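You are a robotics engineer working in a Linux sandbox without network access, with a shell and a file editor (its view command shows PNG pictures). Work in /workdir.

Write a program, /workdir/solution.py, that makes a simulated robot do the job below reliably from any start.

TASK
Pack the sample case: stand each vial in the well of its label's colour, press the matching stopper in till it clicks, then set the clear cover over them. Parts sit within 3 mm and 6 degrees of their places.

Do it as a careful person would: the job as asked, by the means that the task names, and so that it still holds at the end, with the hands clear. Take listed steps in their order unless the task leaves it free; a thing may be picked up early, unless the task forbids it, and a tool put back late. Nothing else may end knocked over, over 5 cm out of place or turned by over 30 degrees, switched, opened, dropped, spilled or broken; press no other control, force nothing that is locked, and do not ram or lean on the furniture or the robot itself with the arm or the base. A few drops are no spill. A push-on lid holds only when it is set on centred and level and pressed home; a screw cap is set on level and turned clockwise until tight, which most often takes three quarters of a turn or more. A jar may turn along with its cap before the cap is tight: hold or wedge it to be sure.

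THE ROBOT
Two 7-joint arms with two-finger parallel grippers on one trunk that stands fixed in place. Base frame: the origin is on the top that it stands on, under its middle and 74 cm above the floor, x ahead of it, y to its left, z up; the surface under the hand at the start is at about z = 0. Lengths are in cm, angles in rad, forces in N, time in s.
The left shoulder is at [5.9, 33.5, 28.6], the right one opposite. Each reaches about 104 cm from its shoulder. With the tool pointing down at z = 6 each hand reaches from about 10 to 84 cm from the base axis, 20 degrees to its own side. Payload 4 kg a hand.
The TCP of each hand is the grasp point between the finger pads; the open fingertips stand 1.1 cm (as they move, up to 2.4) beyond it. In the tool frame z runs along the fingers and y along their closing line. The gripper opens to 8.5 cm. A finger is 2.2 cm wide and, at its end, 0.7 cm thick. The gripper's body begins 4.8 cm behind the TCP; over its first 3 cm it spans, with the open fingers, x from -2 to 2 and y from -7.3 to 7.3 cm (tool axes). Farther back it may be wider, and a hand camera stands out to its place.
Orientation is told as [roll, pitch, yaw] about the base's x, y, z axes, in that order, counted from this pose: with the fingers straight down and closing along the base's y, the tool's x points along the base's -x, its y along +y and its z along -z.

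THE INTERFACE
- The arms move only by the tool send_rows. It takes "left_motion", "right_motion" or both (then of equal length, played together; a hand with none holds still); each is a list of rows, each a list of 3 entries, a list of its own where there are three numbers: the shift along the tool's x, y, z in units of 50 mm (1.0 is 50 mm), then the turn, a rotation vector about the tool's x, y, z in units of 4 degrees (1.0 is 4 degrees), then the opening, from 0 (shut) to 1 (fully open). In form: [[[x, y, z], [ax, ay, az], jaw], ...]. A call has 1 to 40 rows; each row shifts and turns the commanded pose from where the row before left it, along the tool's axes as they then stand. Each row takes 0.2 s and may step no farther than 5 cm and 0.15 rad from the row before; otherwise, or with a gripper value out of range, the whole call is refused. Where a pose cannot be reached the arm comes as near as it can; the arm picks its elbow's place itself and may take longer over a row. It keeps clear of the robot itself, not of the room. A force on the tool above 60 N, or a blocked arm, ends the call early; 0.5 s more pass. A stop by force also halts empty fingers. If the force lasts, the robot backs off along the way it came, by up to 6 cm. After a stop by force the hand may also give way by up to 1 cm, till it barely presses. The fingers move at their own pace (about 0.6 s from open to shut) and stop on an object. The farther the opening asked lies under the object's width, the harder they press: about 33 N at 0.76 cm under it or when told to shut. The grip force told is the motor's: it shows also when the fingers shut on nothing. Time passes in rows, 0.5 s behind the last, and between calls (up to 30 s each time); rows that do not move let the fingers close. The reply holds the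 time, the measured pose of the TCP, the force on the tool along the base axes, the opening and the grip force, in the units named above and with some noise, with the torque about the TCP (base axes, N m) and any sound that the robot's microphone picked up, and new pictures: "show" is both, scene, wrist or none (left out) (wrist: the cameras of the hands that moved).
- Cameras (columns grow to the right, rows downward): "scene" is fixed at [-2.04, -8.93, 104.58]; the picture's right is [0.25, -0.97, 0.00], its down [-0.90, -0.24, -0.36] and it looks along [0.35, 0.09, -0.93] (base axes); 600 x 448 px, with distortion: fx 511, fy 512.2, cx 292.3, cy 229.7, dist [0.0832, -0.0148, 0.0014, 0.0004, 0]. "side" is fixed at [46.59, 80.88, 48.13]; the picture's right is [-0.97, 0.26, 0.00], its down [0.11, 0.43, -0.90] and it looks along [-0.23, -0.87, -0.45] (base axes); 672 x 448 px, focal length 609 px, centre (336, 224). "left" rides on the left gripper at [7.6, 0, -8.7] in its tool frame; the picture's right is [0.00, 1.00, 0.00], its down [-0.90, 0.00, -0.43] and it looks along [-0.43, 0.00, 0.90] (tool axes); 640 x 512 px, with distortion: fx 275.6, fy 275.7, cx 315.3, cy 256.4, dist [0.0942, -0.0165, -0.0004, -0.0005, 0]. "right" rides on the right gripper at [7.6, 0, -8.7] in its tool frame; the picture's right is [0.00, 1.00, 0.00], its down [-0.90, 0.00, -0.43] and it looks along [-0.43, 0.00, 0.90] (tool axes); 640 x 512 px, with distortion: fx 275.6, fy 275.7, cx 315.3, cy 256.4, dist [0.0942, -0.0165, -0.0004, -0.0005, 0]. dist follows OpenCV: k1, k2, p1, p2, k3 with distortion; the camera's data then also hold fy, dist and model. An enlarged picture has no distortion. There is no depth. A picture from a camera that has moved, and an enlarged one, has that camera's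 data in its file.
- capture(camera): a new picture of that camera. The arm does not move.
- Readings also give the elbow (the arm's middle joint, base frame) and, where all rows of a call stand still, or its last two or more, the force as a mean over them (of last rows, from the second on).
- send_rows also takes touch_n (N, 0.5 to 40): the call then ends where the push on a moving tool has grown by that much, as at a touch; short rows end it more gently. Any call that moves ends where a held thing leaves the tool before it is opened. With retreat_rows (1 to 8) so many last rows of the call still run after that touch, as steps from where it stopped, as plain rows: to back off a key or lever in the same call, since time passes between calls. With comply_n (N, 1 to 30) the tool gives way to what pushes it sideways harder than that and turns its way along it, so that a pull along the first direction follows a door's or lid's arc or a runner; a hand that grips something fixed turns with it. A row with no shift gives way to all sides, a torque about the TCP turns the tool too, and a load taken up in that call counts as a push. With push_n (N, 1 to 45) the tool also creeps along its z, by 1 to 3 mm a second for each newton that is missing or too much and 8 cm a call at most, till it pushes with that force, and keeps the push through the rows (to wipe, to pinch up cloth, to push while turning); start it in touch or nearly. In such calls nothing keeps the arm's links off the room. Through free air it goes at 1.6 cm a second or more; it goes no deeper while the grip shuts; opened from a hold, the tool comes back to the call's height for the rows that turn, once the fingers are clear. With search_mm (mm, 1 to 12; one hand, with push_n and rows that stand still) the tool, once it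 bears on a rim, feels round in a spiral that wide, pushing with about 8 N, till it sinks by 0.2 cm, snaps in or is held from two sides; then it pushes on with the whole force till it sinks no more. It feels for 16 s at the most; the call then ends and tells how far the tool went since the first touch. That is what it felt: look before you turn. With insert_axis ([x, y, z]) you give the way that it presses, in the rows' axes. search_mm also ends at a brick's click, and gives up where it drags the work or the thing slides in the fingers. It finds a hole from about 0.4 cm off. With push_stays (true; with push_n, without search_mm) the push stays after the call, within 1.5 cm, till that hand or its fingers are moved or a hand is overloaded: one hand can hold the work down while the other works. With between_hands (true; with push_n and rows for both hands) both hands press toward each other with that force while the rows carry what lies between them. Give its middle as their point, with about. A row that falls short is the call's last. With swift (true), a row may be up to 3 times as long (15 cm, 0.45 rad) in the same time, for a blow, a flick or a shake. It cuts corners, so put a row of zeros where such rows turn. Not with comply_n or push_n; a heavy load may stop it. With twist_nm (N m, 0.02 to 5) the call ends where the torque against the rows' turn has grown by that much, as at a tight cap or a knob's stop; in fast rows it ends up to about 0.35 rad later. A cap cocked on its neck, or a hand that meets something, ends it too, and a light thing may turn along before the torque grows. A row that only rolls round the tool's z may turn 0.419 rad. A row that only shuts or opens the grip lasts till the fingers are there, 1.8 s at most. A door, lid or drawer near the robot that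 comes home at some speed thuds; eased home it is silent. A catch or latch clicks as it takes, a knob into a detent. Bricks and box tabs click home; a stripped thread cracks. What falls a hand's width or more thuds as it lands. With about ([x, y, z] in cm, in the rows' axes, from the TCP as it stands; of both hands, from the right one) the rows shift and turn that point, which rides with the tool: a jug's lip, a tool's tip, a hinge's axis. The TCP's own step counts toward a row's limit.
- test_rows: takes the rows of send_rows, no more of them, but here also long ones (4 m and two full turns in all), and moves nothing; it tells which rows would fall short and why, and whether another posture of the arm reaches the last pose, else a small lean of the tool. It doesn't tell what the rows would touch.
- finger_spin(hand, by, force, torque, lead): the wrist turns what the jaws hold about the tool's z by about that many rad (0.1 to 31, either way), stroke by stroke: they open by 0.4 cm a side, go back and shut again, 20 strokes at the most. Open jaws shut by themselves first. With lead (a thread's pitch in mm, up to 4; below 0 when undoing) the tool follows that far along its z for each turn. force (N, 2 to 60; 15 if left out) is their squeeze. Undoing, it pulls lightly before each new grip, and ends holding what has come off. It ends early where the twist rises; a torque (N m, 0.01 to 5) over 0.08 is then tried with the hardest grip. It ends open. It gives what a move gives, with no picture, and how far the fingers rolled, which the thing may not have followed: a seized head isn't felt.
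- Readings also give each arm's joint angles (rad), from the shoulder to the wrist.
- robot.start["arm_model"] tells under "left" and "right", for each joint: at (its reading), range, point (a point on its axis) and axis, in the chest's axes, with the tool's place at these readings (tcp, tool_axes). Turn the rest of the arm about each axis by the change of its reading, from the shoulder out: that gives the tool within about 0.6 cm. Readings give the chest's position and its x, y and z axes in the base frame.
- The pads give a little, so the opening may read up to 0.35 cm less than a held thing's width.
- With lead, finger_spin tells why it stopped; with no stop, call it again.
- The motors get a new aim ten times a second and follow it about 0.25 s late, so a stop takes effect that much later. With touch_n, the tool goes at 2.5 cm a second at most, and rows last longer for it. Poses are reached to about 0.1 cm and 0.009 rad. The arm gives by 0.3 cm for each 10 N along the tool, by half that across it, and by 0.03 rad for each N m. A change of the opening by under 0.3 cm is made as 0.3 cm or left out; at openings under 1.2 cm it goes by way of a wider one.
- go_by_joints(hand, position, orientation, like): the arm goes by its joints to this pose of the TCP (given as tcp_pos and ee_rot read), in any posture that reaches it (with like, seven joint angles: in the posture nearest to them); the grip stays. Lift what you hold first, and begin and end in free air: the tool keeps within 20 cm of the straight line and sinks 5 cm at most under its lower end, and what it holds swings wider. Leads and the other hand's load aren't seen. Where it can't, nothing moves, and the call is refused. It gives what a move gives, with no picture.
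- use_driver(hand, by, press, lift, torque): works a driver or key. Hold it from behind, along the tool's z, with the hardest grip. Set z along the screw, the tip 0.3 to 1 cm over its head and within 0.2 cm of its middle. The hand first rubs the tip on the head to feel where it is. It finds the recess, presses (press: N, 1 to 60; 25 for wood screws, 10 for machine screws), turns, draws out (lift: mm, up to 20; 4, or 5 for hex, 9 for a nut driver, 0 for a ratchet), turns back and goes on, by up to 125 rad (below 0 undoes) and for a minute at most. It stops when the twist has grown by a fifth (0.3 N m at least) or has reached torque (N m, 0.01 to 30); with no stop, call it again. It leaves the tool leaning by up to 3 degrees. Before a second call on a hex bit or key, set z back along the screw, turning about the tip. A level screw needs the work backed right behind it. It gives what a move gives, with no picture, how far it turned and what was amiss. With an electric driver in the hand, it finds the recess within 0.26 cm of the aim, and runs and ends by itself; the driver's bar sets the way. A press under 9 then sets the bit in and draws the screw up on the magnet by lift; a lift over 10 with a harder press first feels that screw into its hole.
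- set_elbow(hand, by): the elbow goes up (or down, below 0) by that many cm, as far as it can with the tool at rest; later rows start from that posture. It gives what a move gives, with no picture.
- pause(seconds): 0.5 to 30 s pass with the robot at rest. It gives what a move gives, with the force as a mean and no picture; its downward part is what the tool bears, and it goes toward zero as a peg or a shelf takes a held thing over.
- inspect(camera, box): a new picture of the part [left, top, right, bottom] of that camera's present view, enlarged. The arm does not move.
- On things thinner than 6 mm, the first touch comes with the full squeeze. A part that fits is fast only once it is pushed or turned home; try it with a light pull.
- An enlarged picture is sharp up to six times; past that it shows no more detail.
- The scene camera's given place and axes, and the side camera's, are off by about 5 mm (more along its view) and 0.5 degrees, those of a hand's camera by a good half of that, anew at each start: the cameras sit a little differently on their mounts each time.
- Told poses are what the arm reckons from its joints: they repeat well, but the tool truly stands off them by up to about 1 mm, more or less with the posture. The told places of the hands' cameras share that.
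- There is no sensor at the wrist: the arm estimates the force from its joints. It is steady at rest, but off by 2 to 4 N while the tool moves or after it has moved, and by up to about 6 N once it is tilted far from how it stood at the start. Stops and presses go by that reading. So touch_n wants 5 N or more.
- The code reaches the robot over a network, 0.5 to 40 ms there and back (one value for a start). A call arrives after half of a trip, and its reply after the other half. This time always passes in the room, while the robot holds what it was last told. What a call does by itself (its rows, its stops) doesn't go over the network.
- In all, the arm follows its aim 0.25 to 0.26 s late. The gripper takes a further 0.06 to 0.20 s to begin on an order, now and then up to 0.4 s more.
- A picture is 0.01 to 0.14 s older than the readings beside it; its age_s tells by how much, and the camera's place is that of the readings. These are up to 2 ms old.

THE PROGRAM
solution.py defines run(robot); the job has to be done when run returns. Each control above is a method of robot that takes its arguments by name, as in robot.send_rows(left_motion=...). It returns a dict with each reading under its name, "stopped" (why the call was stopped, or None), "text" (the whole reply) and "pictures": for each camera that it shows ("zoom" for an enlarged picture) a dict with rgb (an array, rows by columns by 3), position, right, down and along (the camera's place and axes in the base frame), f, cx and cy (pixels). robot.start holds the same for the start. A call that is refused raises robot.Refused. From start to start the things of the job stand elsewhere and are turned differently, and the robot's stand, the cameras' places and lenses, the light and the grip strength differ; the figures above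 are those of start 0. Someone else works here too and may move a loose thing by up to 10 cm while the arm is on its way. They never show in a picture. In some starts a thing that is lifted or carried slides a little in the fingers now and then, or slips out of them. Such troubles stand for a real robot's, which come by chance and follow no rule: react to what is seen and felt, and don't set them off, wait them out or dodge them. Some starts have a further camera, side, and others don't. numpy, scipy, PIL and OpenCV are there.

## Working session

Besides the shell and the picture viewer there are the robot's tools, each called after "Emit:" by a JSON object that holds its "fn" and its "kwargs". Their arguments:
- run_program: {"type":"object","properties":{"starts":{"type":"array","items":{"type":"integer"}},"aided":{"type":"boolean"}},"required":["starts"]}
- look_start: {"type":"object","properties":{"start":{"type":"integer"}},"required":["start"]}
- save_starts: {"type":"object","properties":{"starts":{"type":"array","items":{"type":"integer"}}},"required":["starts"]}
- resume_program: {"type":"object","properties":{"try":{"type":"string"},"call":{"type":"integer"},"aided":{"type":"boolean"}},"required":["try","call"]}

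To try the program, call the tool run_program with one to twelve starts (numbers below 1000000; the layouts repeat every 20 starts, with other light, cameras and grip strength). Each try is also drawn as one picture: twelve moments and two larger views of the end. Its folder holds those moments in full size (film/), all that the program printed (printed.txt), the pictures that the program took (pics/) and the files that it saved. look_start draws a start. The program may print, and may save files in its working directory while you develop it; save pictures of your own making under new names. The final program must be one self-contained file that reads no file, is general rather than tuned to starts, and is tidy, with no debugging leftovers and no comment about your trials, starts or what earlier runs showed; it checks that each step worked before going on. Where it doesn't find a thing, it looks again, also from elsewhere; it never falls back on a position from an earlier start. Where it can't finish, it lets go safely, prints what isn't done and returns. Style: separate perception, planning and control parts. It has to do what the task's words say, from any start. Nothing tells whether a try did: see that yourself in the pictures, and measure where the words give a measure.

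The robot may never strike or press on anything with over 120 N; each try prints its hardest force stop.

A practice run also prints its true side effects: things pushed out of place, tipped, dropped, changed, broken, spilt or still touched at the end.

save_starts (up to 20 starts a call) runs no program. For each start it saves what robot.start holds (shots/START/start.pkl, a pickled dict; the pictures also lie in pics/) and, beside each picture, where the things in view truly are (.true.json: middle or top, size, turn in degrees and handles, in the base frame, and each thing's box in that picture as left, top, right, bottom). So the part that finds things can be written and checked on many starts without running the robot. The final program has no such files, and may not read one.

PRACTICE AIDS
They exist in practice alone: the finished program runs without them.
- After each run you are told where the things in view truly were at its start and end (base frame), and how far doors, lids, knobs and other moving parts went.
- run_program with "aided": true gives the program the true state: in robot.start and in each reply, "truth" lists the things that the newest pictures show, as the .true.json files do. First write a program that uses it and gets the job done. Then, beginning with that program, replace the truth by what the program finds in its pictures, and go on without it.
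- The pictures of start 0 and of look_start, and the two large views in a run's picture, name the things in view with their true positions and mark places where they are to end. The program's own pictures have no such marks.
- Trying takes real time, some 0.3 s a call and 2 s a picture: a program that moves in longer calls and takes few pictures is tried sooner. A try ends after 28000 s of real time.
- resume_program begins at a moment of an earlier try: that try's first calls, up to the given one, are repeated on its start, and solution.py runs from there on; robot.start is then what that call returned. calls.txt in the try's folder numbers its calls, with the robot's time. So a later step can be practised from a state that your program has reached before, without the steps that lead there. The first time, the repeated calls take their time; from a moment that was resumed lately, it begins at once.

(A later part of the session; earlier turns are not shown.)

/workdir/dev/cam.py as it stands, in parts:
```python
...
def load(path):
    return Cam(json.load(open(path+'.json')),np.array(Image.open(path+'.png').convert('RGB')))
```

View /workdir/view/a.png

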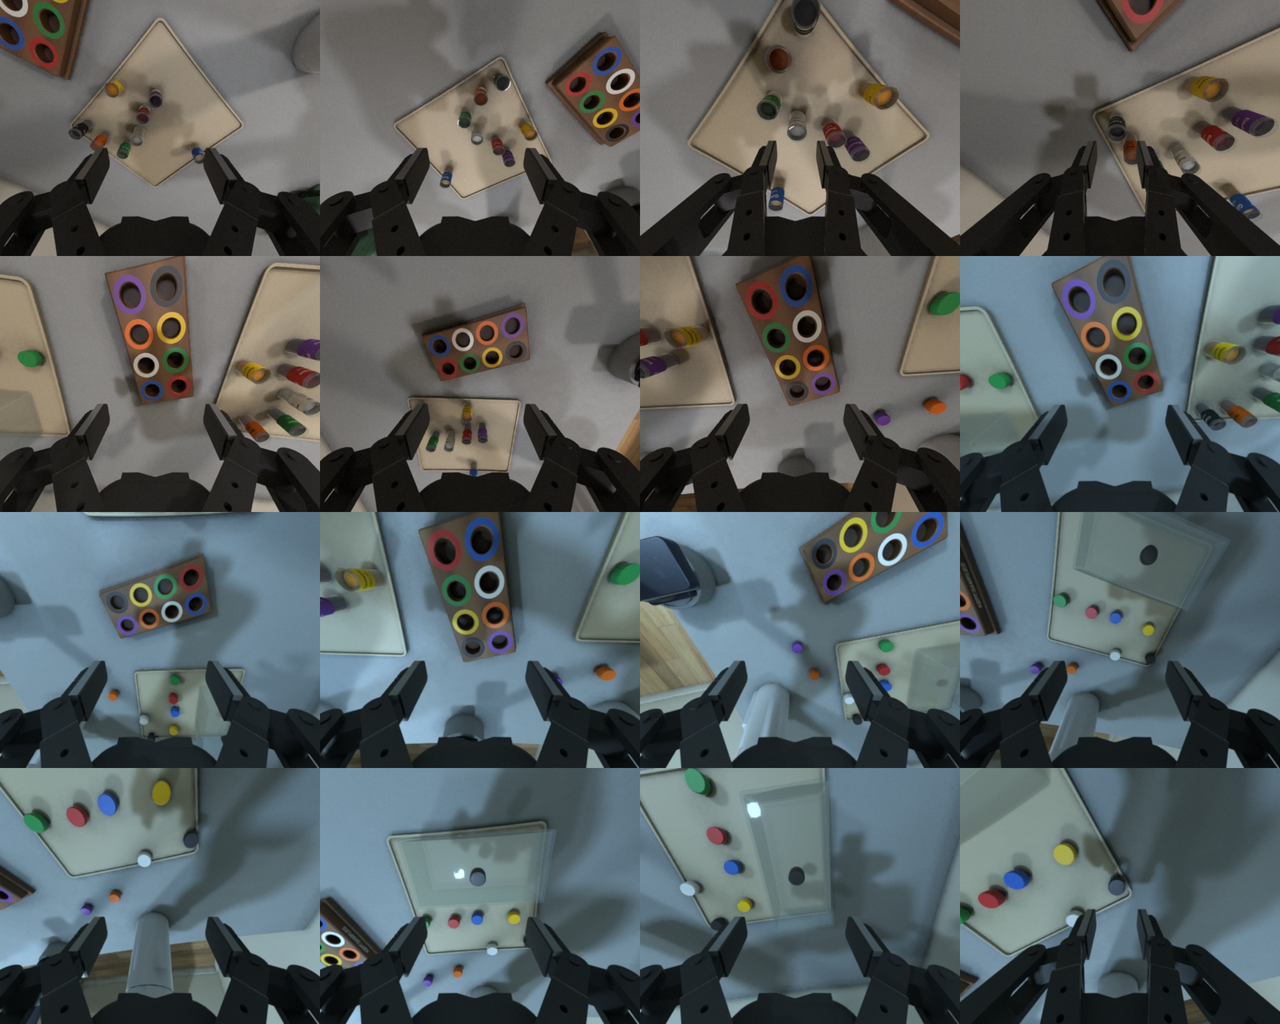

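```bash
cd /workdir && ls -la && ls dev runs && cat dev/mot.py
```

```text
total 40
drwxr-xr-x  8 agent agent 4096 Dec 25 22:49 .
drwxr-xr-x 22 root  root  4096 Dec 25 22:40 ..
drwxr-xr-x  2 agent agent 4096 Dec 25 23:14 dev
drwxr-xr-x  2 agent agent 4096 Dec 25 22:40 pics
drwxr-xr-x 16 agent agent 4096 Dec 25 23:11 runs
drwxr-xr-x 22 agent agent 4096 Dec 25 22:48 shots
-rw-r--r--  1 agent agent 5604 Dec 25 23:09 solution.py
drwxr-xr-x  3 agent agent 4096 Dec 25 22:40 start0
drwxr-xr-x  2 agent agent 4096 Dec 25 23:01 view
dev:
base.py
cam.py
data.py
kin.py
m1.py
m2.py
m3.py
mont.py
mot.py

runs:
002_start0
003_start0
004_start0
005_start12
005_start15
005_start2
006_start21
006_start23
006_start26
006_start27
006_start29
006_start34
006_start36
006_start38
import numpy as np, pickle, time
from scipy.spatial.transform import Rotation
DOWN = np.diag([-1.0, 1.0, -1.0])
WRIST=31.0
def wrap(a): return (a+np.pi)%(2*np.pi)-np.pi
class Pose:
    def __init__(s,p,yaw,tilt=0.0):
        s.p=np.array(p,float); s.yaw=yaw; s.tilt=tilt
        s.R=Rotation.from_euler('xyz',[0,tilt,yaw]).as_matrix()@DOWN
    def up(s,dz): return Pose(s.p+[0,0,dz],s.yaw,s.tilt)
class Arm:
    def __init__(s,rig,hand):
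        s.rig=rig; s.hand=hand; s.jaw=1.0
        s.base=np.array(rig.last['arm_model'][hand]['point'][0][:2])
        s.sync()
    def read(s,k): return s.rig.last[s.hand+'_'+k]
    def sync(s):
        r=s.read('ee_rot'); s.p=np.array(s.read('tcp_pos'),float); s.R=Rotation.from_euler('xyz',r).as_matrix()@DOWN
        s.pose=Pose(s.p,r[2],r[1])
    def polar(s,pose,near=np.pi):
        w=(pose.p-WRIST*pose.R[:,2])[:2]-s.base; az=np.arctan2(w[1],w[0])
        return np.array([az,np.hypot(*w),pose.p[2],near+wrap(pose.yaw-az-near),pose.tilt])
    def unpolar(s,q):
        o=Pose([0,0,0],q[0]+q[3],q[4]); xy=s.base+q[1]*np.array([np.cos(q[0]),np.sin(q[0])])+WRIST*o.R[:2,2]
        return Pose([*xy,q[2]],o.yaw,o.tilt)
    def arc(s,a,b,first=True):
        j7=s.read('joint angles')[6]
        qa=s.polar(a,np.pi+(-j7 if s.hand=='left' else j7)); qb=s.polar(b)
        n=1
        while True:
            P=[s.unpolar(qa+(qb-qa)*t) for t in np.linspace(0,1,n+1)]
            if all(np.linalg.norm(u.p-v.p)<4.5 and Rotation.from_matrix(u.R.T@v.R).magnitude()<0.14 for u,v in zip(P,P[1:])): return P[1:]
            n+=1
    def line(s,a,b,step=4.0):
        n=max(1,int(np.ceil(np.linalg.norm(b.p-a.p)/step)))
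        return [Pose(a.p+(b.p-a.p)*t,b.yaw,b.tilt) for t in np.linspace(0,1,n+1)[1:]]
    def rows(s,path):
        p,R=s.p,s.R; out=[]
        for q in path:
            out.append([(R.T@(q.p-p)/5).tolist(),(Rotation.from_matrix(R.T@q.R).as_rotvec()/np.radians(4)).tolist(),s.jaw]); p,R=q.p,q.R
        return out
    def follow(s,path,show=None,**kw):
        for i in range(0,len(path),40):
            part=path[i:i+40]; k=dict(kw)
            if show and i+40>=len(path): k['show']=show
            r=s.rig.last=s.rig.robot.send_rows(**{s.hand+'_motion':s.rows(part)},**k)
            s.pose=part[-1]; s.p,s.R=s.pose.p,s.pose.R
            if r['stopped']: print('STOP',r['stopped']); s.sync(); break
        return r
    def route(s,goal,level):
        a=s.pose.up(max(0,level-s.pose.p[2])); b=goal.up(max(0,level-goal.p[2]))
        return (s.line(s.pose,a) if a.p[2]>s.pose.p[2] else [])+s.arc(a,b)+(s.line(b,goal) if b.p[2]>goal.p[2] else [])
    def test(s,path):
        idx=np.unique(np.linspace(0,len(path)-1,min(40,len(path))).round().astype(int))
        return s.rig.robot.test_rows(**{s.hand+'_motion':s.rows([path[i] for i in idx])})['text']
    def err(s):
        R=Rotation.from_euler('xyz',s.read('ee_rot')).as_matrix()@DOWN
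        return (np.array(s.read('tcp_pos'))-s.p).round(2), Rotation.from_matrix(R@s.R.T).as_rotvec().round(3)
class Rig:
    def __init__(s,robot):
        s.robot=robot; s.last=robot.start; s.arm={h:Arm(s,h) for h in('left','right')}; s.log=[]
```

```bash
cd /workdir && cat solution.py | sed -n '1,400p' | tail -n 150; cat dev/cam.py dev/data.py dev/kin.py dev/mont.py
```

```text
import numpy as np, pickle, time
from scipy.spatial.transform import Rotation
DOWN = np.diag([-1.0, 1.0, -1.0])
WRIST=31.0
def wrap(a): return (a+np.pi)%(2*np.pi)-np.pi
class Pose:
    def __init__(s,p,yaw,tilt=0.0):
        s.p=np.array(p,float); s.yaw=yaw; s.tilt=tilt
        s.R=Rotation.from_euler('xyz',[0,tilt,yaw]).as_matrix()@DOWN
    def up(s,dz): return Pose(s.p+[0,0,dz],s.yaw,s.tilt)
class Arm:
    def __init__(s,rig,hand):
        s.rig=rig; s.hand=hand; s.jaw=1.0
        s.base=np.array(rig.last['arm_model'][hand]['point'][0][:2])
        s.sync()
    def read(s,k): return s.rig.last[s.hand+'_'+k]
    def sync(s):
        r=s.read('ee_rot'); s.p=np.array(s.read('tcp_pos'),float); s.R=Rotation.from_euler('xyz',r).as_matrix()@DOWN
        s.pose=Pose(s.p,r[2],r[1])
    def polar(s,pose,near=np.pi):
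        w=(pose.p-WRIST*pose.R[:,2])[:2]-s.base; az=np.arctan2(w[1],w[0])
        return np.array([az,np.hypot(*w),pose.p[2],near+wrap(pose.yaw-az-near),pose.tilt])
    def unpolar(s,q):
        o=Pose([0,0,0],q[0]+q[3],q[4]); xy=s.base+q[1]*np.array([np.cos(q[0]),np.sin(q[0])])+WRIST*o.R[:2,2]
        return Pose([*xy,q[2]],o.yaw,o.tilt)
    def arc(s,a,b,first=True):
        j7=s.read('joint angles')[6]
        qa=s.polar(a,np.pi+(-j7 if s.hand=='left' else j7)); qb=s.polar(b)
        n=1
        while True:
            P=[s.unpolar(qa+(qb-qa)*t) for t in np.linspace(0,1,n+1)]
            if all(np.linalg.norm(u.p-v.p)<4.5 and Rotation.from_matrix(u.R.T@v.R).magnitude()<0.14 for u,v in zip(P,P[1:])): return P[1:]
            n+=1
    def line(s,a,b,step=4.0):
        n=max(1,int(np.ceil(np.linalg.norm(b.p-a.p)/step)))
        return [Pose(a.p+(b.p-a.p)*t,b.yaw,b.tilt) for t in np.linspace(0,1,n+1)[1:]]
    def rows(s,path):
        p,R=s.p,s.R; out=[]
        for q in path:
            out.append([(R.T@(q.p-p)/5).tolist(),(Rotation.from_matrix(R.T@q.R).as_rotvec()/np.radians(4)).tolist(),s.jaw]); p,R=q.p,q.R
        return out
    def follow(s,path,show=None,**kw):
        for i in range(0,len(path),40):
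            part=path[i:i+40]; k=dict(kw)
            if show and i+40>=len(path): k['show']=show
            r=s.rig.last=s.rig.robot.send_rows(**{s.hand+'_motion':s.rows(part)},**k)
            s.pose=part[-1]; s.p,s.R=s.pose.p,s.pose.R
            if r['stopped']: print('STOP',r['stopped']); s.sync(); break
        return r
    def route(s,goal,level):
        a=s.pose.up(max(0,level-s.pose.p[2])); b=goal.up(max(0,level-goal.p[2]))
        return (s.line(s.pose,a) if a.p[2]>s.pose.p[2] else [])+s.arc(a,b)+(s.line(b,goal) if b.p[2]>goal.p[2] else [])
    def test(s,path):
        idx=np.unique(np.linspace(0,len(path)-1,min(40,len(path))).round().astype(int))
        return s.rig.robot.test_rows(**{s.hand+'_motion':s.rows([path[i] for i in idx])})['text']
    def err(s):
        R=Rotation.from_euler('xyz',s.read('ee_rot')).as_matrix()@DOWN
        return (np.array(s.read('tcp_pos'))-s.p).round(2), Rotation.from_matrix(R@s.R.T).as_rotvec().round(3)
class Rig:
    def __init__(s,robot):
        s.robot=robot; s.last=robot.start; s.arm={h:Arm(s,h) for h in('left','right')}; s.log=[]
def run(robot):
    g=Rig(robot); L,Rr=g.arm['left'],g.arm['right']
    T={t['name']:np.array(t['centre']) for t in robot.start['truth']}
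    t0=time.time(); F=open('log.txt','w')
    def look(a,tag,P,twist,dist,off,tilt=0.0,settle=False):
        """camera sees P at dist, `off` rad from the vertical"""
        P=np.array(P,float); yaw=np.arctan2(*(P[:2]-a.base)[::-1])+twist
        cam=P+dist*np.array([-np.sin(off)*np.cos(yaw),-np.sin(off)*np.sin(yaw),np.cos(off)])
        o=Pose([0,0,0],yaw,tilt); goal=Pose(cam-o.R@[7.6,0,-8.7],yaw,tilt)
        q=a.polar(goal); q[1]=max(q[1],25); q[3]=np.clip(q[3],0.6,5.7); goal=a.unpolar(q)
        return go(a,tag,goal,settle)
    def go(a,tag,goal,settle=False):
        path=a.route(goal.up(0.3) if settle else goal,14)+([goal] if settle else [])
        r=a.follow(path,show='wrist')
        g.log.append((tag,a.hand,{k:v for k,v in r.items() if k!='text'}))
        print(tag,settle,goal.p.round(1),*a.err(),a.read('joint angles'),a.read('elbow'),r['clock'],file=F)
    def park(a):
        sg=1 if a.hand=='left' else -1
        q=a.polar(a.pose); a.follow(a.route(a.unpolar([sg*0.2,32,24,np.clip(q[3] if False else (1.6 if sg>0 else 4.7),0.6,5.7),0]),20))
    C=T['sample case']+[0,0,1.6]
    V=np.mean([v for n,v in T.items() if 'vial' in n],0)
    park(Rr)
    look(L,'survey',[38,25,3],1.0,30,0.55); look(L,'survey',[38,22,3],2.9,30,0.55)
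    for n,tw in (('white vial',2.6),('black vial',1.6)):
        L.jaw=0.45; look(L,'hover '+n,T[n]+[0,0,0.8],tw,18,0.45,settle=True)
    L.jaw=1.0
    for tw,di in ((1.0,21),(2.5,27),(4.0,21)): look(L,'calib',C,tw,di,0.2,settle=True)
    park(L)
    for tw,di in ((5.3,21),(3.8,27),(2.3,21)): look(Rr,'calib',C,tw,di,0.2,settle=True)
    look(Rr,'survey',[17,-17,1],3.5,32,0.45)
    look(Rr,'survey',[35,-35,1],3.5,32,0.3)
    go(Rr,'survey',Pose([28,-40,20],2.9,-0.25))
    for tw in (3.1,4.6): look(Rr,'cover',T['case cover']+[0,0,3],tw,20,0.3,settle=True)
    Rr.jaw=0.45
    for n in ('black stopper','orange stopper'):
        P=T[n]; r=np.linalg.norm(P[:2]-Rr.base); az=np.arctan2(*(P[:2]-Rr.base)[::-1])
        tau=np.arcsin(max(0,25.5-r)/33)
        o=Pose([0,0,0],az+np.pi,-tau); G=Pose(P+[0,0,0.4]-1.8*o.R[:,2],o.yaw,-tau); H=Pose(G.p-8.5*o.R[:,2],o.yaw,-tau)
        if az>-0.8 and az<1.2: go(Rr,'hover '+n,H,True)
    park(Rr)
    g.log.append(('scene','scene',robot.capture(camera='scene')))
    F.close()
    pickle.dump(g.log,open('log.pkl','wb'))
import numpy as np, json, cv2
from PIL import Image
class Cam:
    def __init__(s,d,rgb=None):
        s.p=np.array(d['position'],float); s.R=np.array([d['right'],d['down'],d['along']],float)
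        s.K=np.array([[d['f'],0,d['cx']],[0,d.get('fy',d['f']),d['cy']],[0,0,1.]])
        s.dist=np.array(d.get('dist',np.zeros(5)),float); s.rgb=d.get('rgb',rgb)
    def proj(s,P):
        P=np.asarray(P,float); q=(P.reshape(-1,3)-s.p)@s.R.T
        return cv2.projectPoints(q,np.zeros(3),np.zeros(3),s.K,s.dist)[0].reshape(P.shape[:-1]+(2,))
    def ray(s,uv):
        uv=np.asarray(uv,float); n=cv2.undistortPoints(uv.reshape(-1,1,2),s.K,s.dist).reshape(-1,2)
        return (np.c_[n,np.ones(len(n))]@s.R).reshape(uv.shape[:-1]+(3,))
    def plane(s,uv,z):
        d=s.ray(uv); return s.p+d*((z-s.p[2])/d[...,2:3])
    def top(s,c,z,half,res,yaw=0):
        g=np.arange(-half[0],half[0]+1e-6,res); h=np.arange(-half[1],half[1]+1e-6,res)
        A,B=np.meshgrid(g,-h); co,si=np.cos(yaw),np.sin(yaw)
        P=np.stack([c[0]+co*A-si*B,c[1]+si*A+co*B,np.full(A.shape,z)],-1)
        uv=s.proj(P).astype(np.float32)
        return cv2.remap(s.rgb,uv[...,0],uv[...,1],cv2.INTER_CUBIC)
def load(path):
    return Cam(json.load(open(path+'.json')),np.array(Image.open(path+'.png').convert('RGB')))
import pickle,glob,json,numpy as np
def runs(pat='runs/00[56]_*'):
    for d in sorted(glob.glob(pat)):
        try: L=pickle.load(open(d+'/log.pkl','rb'))
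        except FileNotFoundError: continue
        s=int(d.split('start')[1]); T={}
        for f in glob.glob(f'shots/{s%20}/pics/*.true.json'):
            for t in json.load(open(f))['things']: T[t['name']]=t
        yield s,T,L
import numpy as np, pickle
from scipy.spatial.transform import Rotation as Rot
def fk(m,q,chest):
    p=np.array(m['tcp'],float); R=np.array(m['tool_axes'],float).T
    pts=[np.array(a,float) for a in m['point']]; ax=[np.array(a,float) for a in m['axis']]
    for i in range(7):
        Q=Rot.from_rotvec(ax[i]/np.linalg.norm(ax[i])*(q[i]-m['at'][i])).as_matrix(); o=pts[i]
        for j in range(i+1,7): pts[j]=o+Q@(pts[j]-o); ax[j]=Q@ax[j]
        p=o+Q@(p-o); R=Q@R
    return p+chest,R,np.array(pts)+chest,np.array(ax)
if __name__=='__main__':
    for s in range(20):
        d=pickle.load(open(f'shots/{s}/start.pkl','rb'))
        print(s,d['left_tcp_pos'],d['left_ee_rot'],d['left_joint angles'],d['right_tcp_pos'],d['right_ee_rot'][2],d['right_joint angles'],d['chest position'])
    for h in('left','right'):
        p,R,pts,ax=fk(d['arm_model'][h],[0,0.5,0,1.8,0,np.pi-2.3,1.571],np.array(d['chest position'])); print(h,p.round(1),R.round(2),pts.round(1))
import sys
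from PIL import Image, ImageDraw
def mont(files, out, cols=2, scale=1.0):
    ims=[Image.open(f).convert('RGB') for f in files]
    ims=[i.resize((int(i.width*scale),int(i.height*scale)),Image.LANCZOS) for i in ims]
    w=max(i.width for i in ims); h=max(i.height for i in ims)
    rows=(len(ims)+cols-1)//cols
    M=Image.new('RGB',(w*cols,h*rows))
    for k,(i,f) in enumerate(zip(ims,files)):
        ImageDraw.Draw(i).text((3,3),f.split('/')[-1],fill=(255,255,0))
        M.paste(i,((k%cols)*w,(k//cols)*h))
    M.save(out)
if __name__=='__main__':
    mont(sys.argv[4:],sys.argv[1],int(sys.argv[2]),float(sys.argv[3]))
```

View /workdir/start0/pics/000_scene.png

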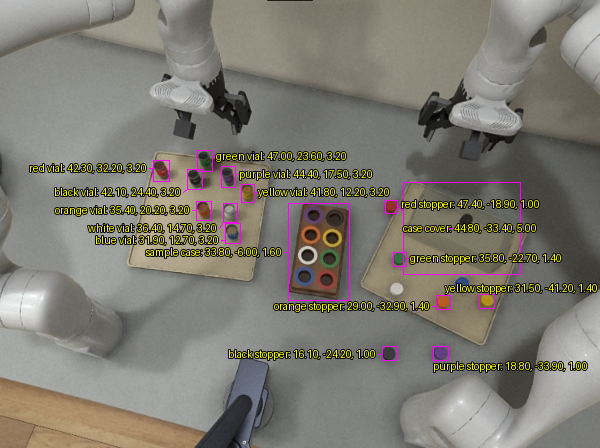

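```bash
cd /workdir && ls runs/006_start21 runs/006_start21/pics | head -80; python3 -c "
import pickle
L=pickle.load(open('runs/006_start21/log.pkl','rb'))
for t,h,r in L: print(t,h,r.get(h+'_tcp_pos'),r.get(h+'_ee_rot'),list(r['pictures']))
print(L[0][2].keys()); print({k:v for k,v in L[0][2]['pictures']['left'].items() if k!='rgb'})
print(L[0][2]['truth'][:3])
"
```

```text
runs/006_start21:
calls.txt
film
film.png
log.pkl
log.txt
pics
printed.txt
solution.py

runs/006_start21/pics:
000_left.json
000_left.png
000_right.json
000_right.png
000_scene.json
000_scene.png
000_side.json
000_side.png
003_left.json
003_left.png
004_left.json
004_left.png
005_left.json
005_left.png
007_left.json
007_left.png
008_left.json
008_left.png
010_left.json
010_left.png
011_left.json
011_left.png
014_right.json
014_right.png
016_right.json
016_right.png
017_right.json
017_right.png
019_right.json
019_right.png
020_right.json
020_right.png
022_right.json
022_right.png
023_right.json
023_right.png
024_right.json
024_right.png
027_scene.json
027_scene.png
survey left [32.11, 19.54, 19.89] [0.002, -0.004, 0.754] ['left']
survey left [44.82, 17.66, 19.87] [0.0, 0.0, 2.571] ['left']
hover white vial left [50.86, 17.52, 11.45] [-0.002, 0.0, 2.269] ['left']
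hover black vial left [42.51, 5.69, 11.5] [0.002, -0.004, 0.962] ['left']
calib left [33.63, -13.03, 15.04] [0.0, 0.002, -0.086] ['left']
calib left [30.59, -10.46, 20.93] [-0.004, 0.001, 1.416] ['left']
calib left [26.84, -11.93, 14.96] [-0.003, 0.0, 2.916] ['left']
calib right [33.56, -13.64, 15.07] [-0.002, -0.001, -0.291] ['right']
calib right [29.8, -14.93, 20.99] [-0.002, 0.005, -1.787] ['right']
calib right [26.89, -12.25, 15.04] [0.002, -0.004, 2.999] ['right']
survey right [18.45, -10.87, 21.13] [0.002, 0.002, -1.817] ['right']
survey right [36.84, -34.34, 22.9] [0.0, 0.001, -2.851] ['right']
survey right [27.99, -39.99, 20.01] [0.002, -0.252, 2.899] ['right']
cover right [42.53, -42.11, 18.45] [-0.004, 0.0, 2.855] ['right']
cover right [43.46, -44.19, 18.39] [0.002, -0.002, -1.929] ['right']
scene scene None None ['scene']
dict_keys(['stopped', 'clock', 'left_tcp_pos', 'left_ee_rot', 'left_force', 'left_ft_torque', 'left_opening', 'left_grasp_force', 'left_joint angles', 'left_elbow', 'right_tcp_pos', 'right_ee_rot', 'right_force', 'right_ft_torque', 'right_opening', 'right_grasp_force', 'right_joint angles', 'right_elbow', "left joints allow a turn about the tool's z of", 'chest position', 'chest axes', 'truth', 'pictures'])
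{'position': array([26.52, 14.33, 28.57]), 'right': array([-0.6836,  0.7298,  0.001 ]), 'down': array([0.6578, 0.6156, 0.4339]), 'along': array([ 0.3159,  0.2972, -0.901 ]), 'f': 275.6, 'cx': 315.3, 'cy': 256.4, 'fy': 275.7, 'dist': array([ 0.0942, -0.0165, -0.0004, -0.0005,  0.    ]), 'model': 'radial', 'age_s': 0.096}
[{'name': 'sample case', 'centre': [30.3, -12.7, 1.6], 'size': [20.0, 10.4, 3.2], 'yaw': 29.0, 'tilt': 0, 'foot_top_z': [0.0, 3.2]}, {'name': 'black vial', 'centre': [42.7, 5.9, 3.2], 'size': [2.4, 2.4, 5.5], 'yaw': 64.0, 'tilt': 0, 'foot_top_z': [0.4, 5.9]}, {'name': 'yellow vial', 'centre': [36.5, 10.3, 3.2], 'size': [2.4, 2.4, 5.5], 'yaw': 25.0, 'tilt': 0, 'foot_top_z': [0.4, 5.9]}]
```

```bash
cd /workdir && d=runs/006_start21/pics; python3 dev/mont.py view/a.png 3 0.8 $d/003_left.png $d/004_left.png $d/005_left.png $d/008_left.png $d/019_right.png $d/020_right.png $d/022_right.png $d/023_right.png $d/024_right.png
```

```text
(no output)
```

View /workdir/view/a.png

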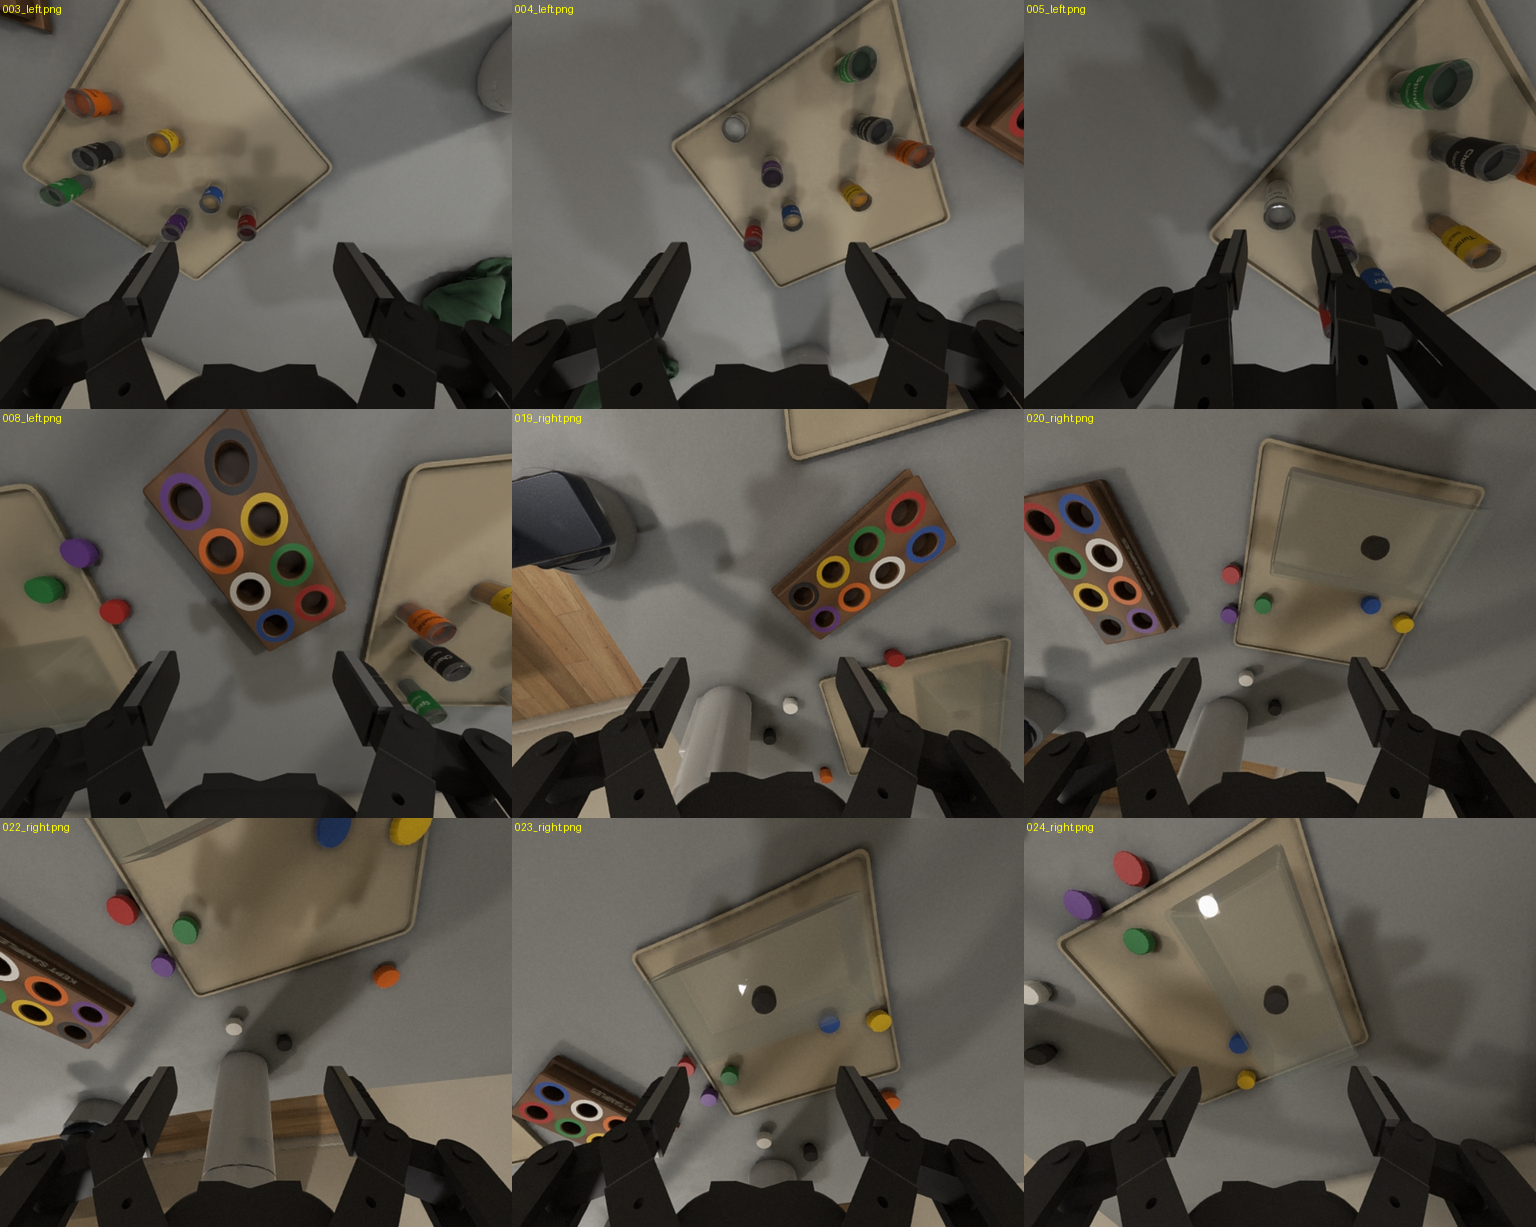

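```bash
cd /workdir && df -h . | tail -1; python3 -c "
import pickle,cv2,numpy as np
L=pickle.load(open('runs/003_start0/log.pkl','rb'))
ims=[]
for t,r in L:
    print(t,list(r.get('pictures',{})),[p['rgb'].shape for p in r.get('pictures',{}).values()])
"; ls runs/003_start0/pics runs/002_start0/pics | grep png | tr '\n' ' '
```

```text
/dev/vda        252G  1.9G   80G   3% /
over ['left'] [(512, 640, 3)]
down [] []
grip [] []
lift ['left'] [(512, 640, 3)]
vial in hand ['zoom'] [(512, 640, 3)]
carry [] []
above ['left'] [(512, 640, 3)]
vial above well ['zoom'] [(512, 640, 3)]
insert ['left'] [(512, 640, 3)]
open [] []
up ['left'] [(512, 640, 3)]
over ['left'] [(512, 640, 3)]
down [] []
grip [] []
lift ['left'] [(512, 640, 3)]
vial in hand ['zoom'] [(512, 640, 3)]
carry [] []
above ['left'] [(512, 640, 3)]
vial above well ['zoom'] [(512, 640, 3)]
insert ['left'] [(512, 640, 3)]
search ['left'] [(512, 640, 3)]
open [] []
up ['left'] [(512, 640, 3)]
side case ['zoom'] [(448, 672, 3)]
high [] []
over ['right'] [(512, 640, 3)]
down [] []
grip [] []
stopper in hand ['zoom'] [(512, 640, 3)]
lift ['right'] [(512, 640, 3)]
carry [] []
above ['right'] [(512, 640, 3)]
stopper above vial ['zoom'] [(512, 640, 3)]
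side stopper ['zoom'] [(448, 672, 3)]
touch [] []
push5 [] []
push10 [] []
push15 [] []
push20 [] []
push25 [] []
push30 [] []
open [] []
up ['right'] [(512, 640, 3)]
high [] []
over ['right'] [(512, 640, 3)]
down [] []
grip [] []
stopper in hand ['zoom'] [(512, 640, 3)]
lift ['right'] [(512, 640, 3)]
carry [] []
above ['right'] [(512, 640, 3)]
stopper above vial ['zoom'] [(512, 640, 3)]
side stopper ['zoom'] [(448, 672, 3)]
touch [] []
push5 [] []
push10 [] []
push15 [] []
push20 [] []
push25 [] []
push30 [] []
open [] []
up ['right'] [(512, 640, 3)]
over ['right'] [(512, 640, 3)]
down [] []
grip [] []
lift ['right'] [(512, 640, 3)]
carry ['right'] [(512, 640, 3)]
above ['right'] [(512, 640, 3)]
set ['right'] [(512, 640, 3)]
open [] []
up ['right'] [(512, 640, 3)]
side case ['zoom'] [(448, 672, 3)]
000_left.png 000_right.png 000_scene.png 000_side.png 001_zoom.png 002_zoom.png 003_zoom.png 004_zoom.png 005_right.png 006_zoom.png 007_left.png 009_right.png 012_right.png 000_left.png 000_right.png 000_scene.png 000_side.png 001_left.png 004_left.png 006_zoom.png 008_left.png 009_zoom.png 010_left.png 013_left.png 014_left.png 018_left.png 019_zoom.png 021_left.png 023_zoom.png 024_left.png 025_left.png 028_left.png 030_zoom.png 033_right.png 036_zoom.png 037_right.png 040_right.png 041_zoom.png 042_zoom.png 053_right.png 055_right.png 059_zoom.png 060_right.png 063_right.png 064_zoom.png 065_zoom.png 076_right.png 077_right.png 081_right.png 082_right.png 084_right.png 085_right.png 087_right.png 089_zoom.png 
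```

```bash
cd /workdir && d=runs/003_start0/pics; python3 dev/mont.py view/a.png 3 0.8 $d/001_left.png $d/006_zoom.png $d/009_zoom.png $d/023_zoom.png $d/036_zoom.png $d/041_zoom.png $d/081_right.png $d/084_right.png runs/002_start0/pics/001_zoom.png
```

```text
(no output)
```

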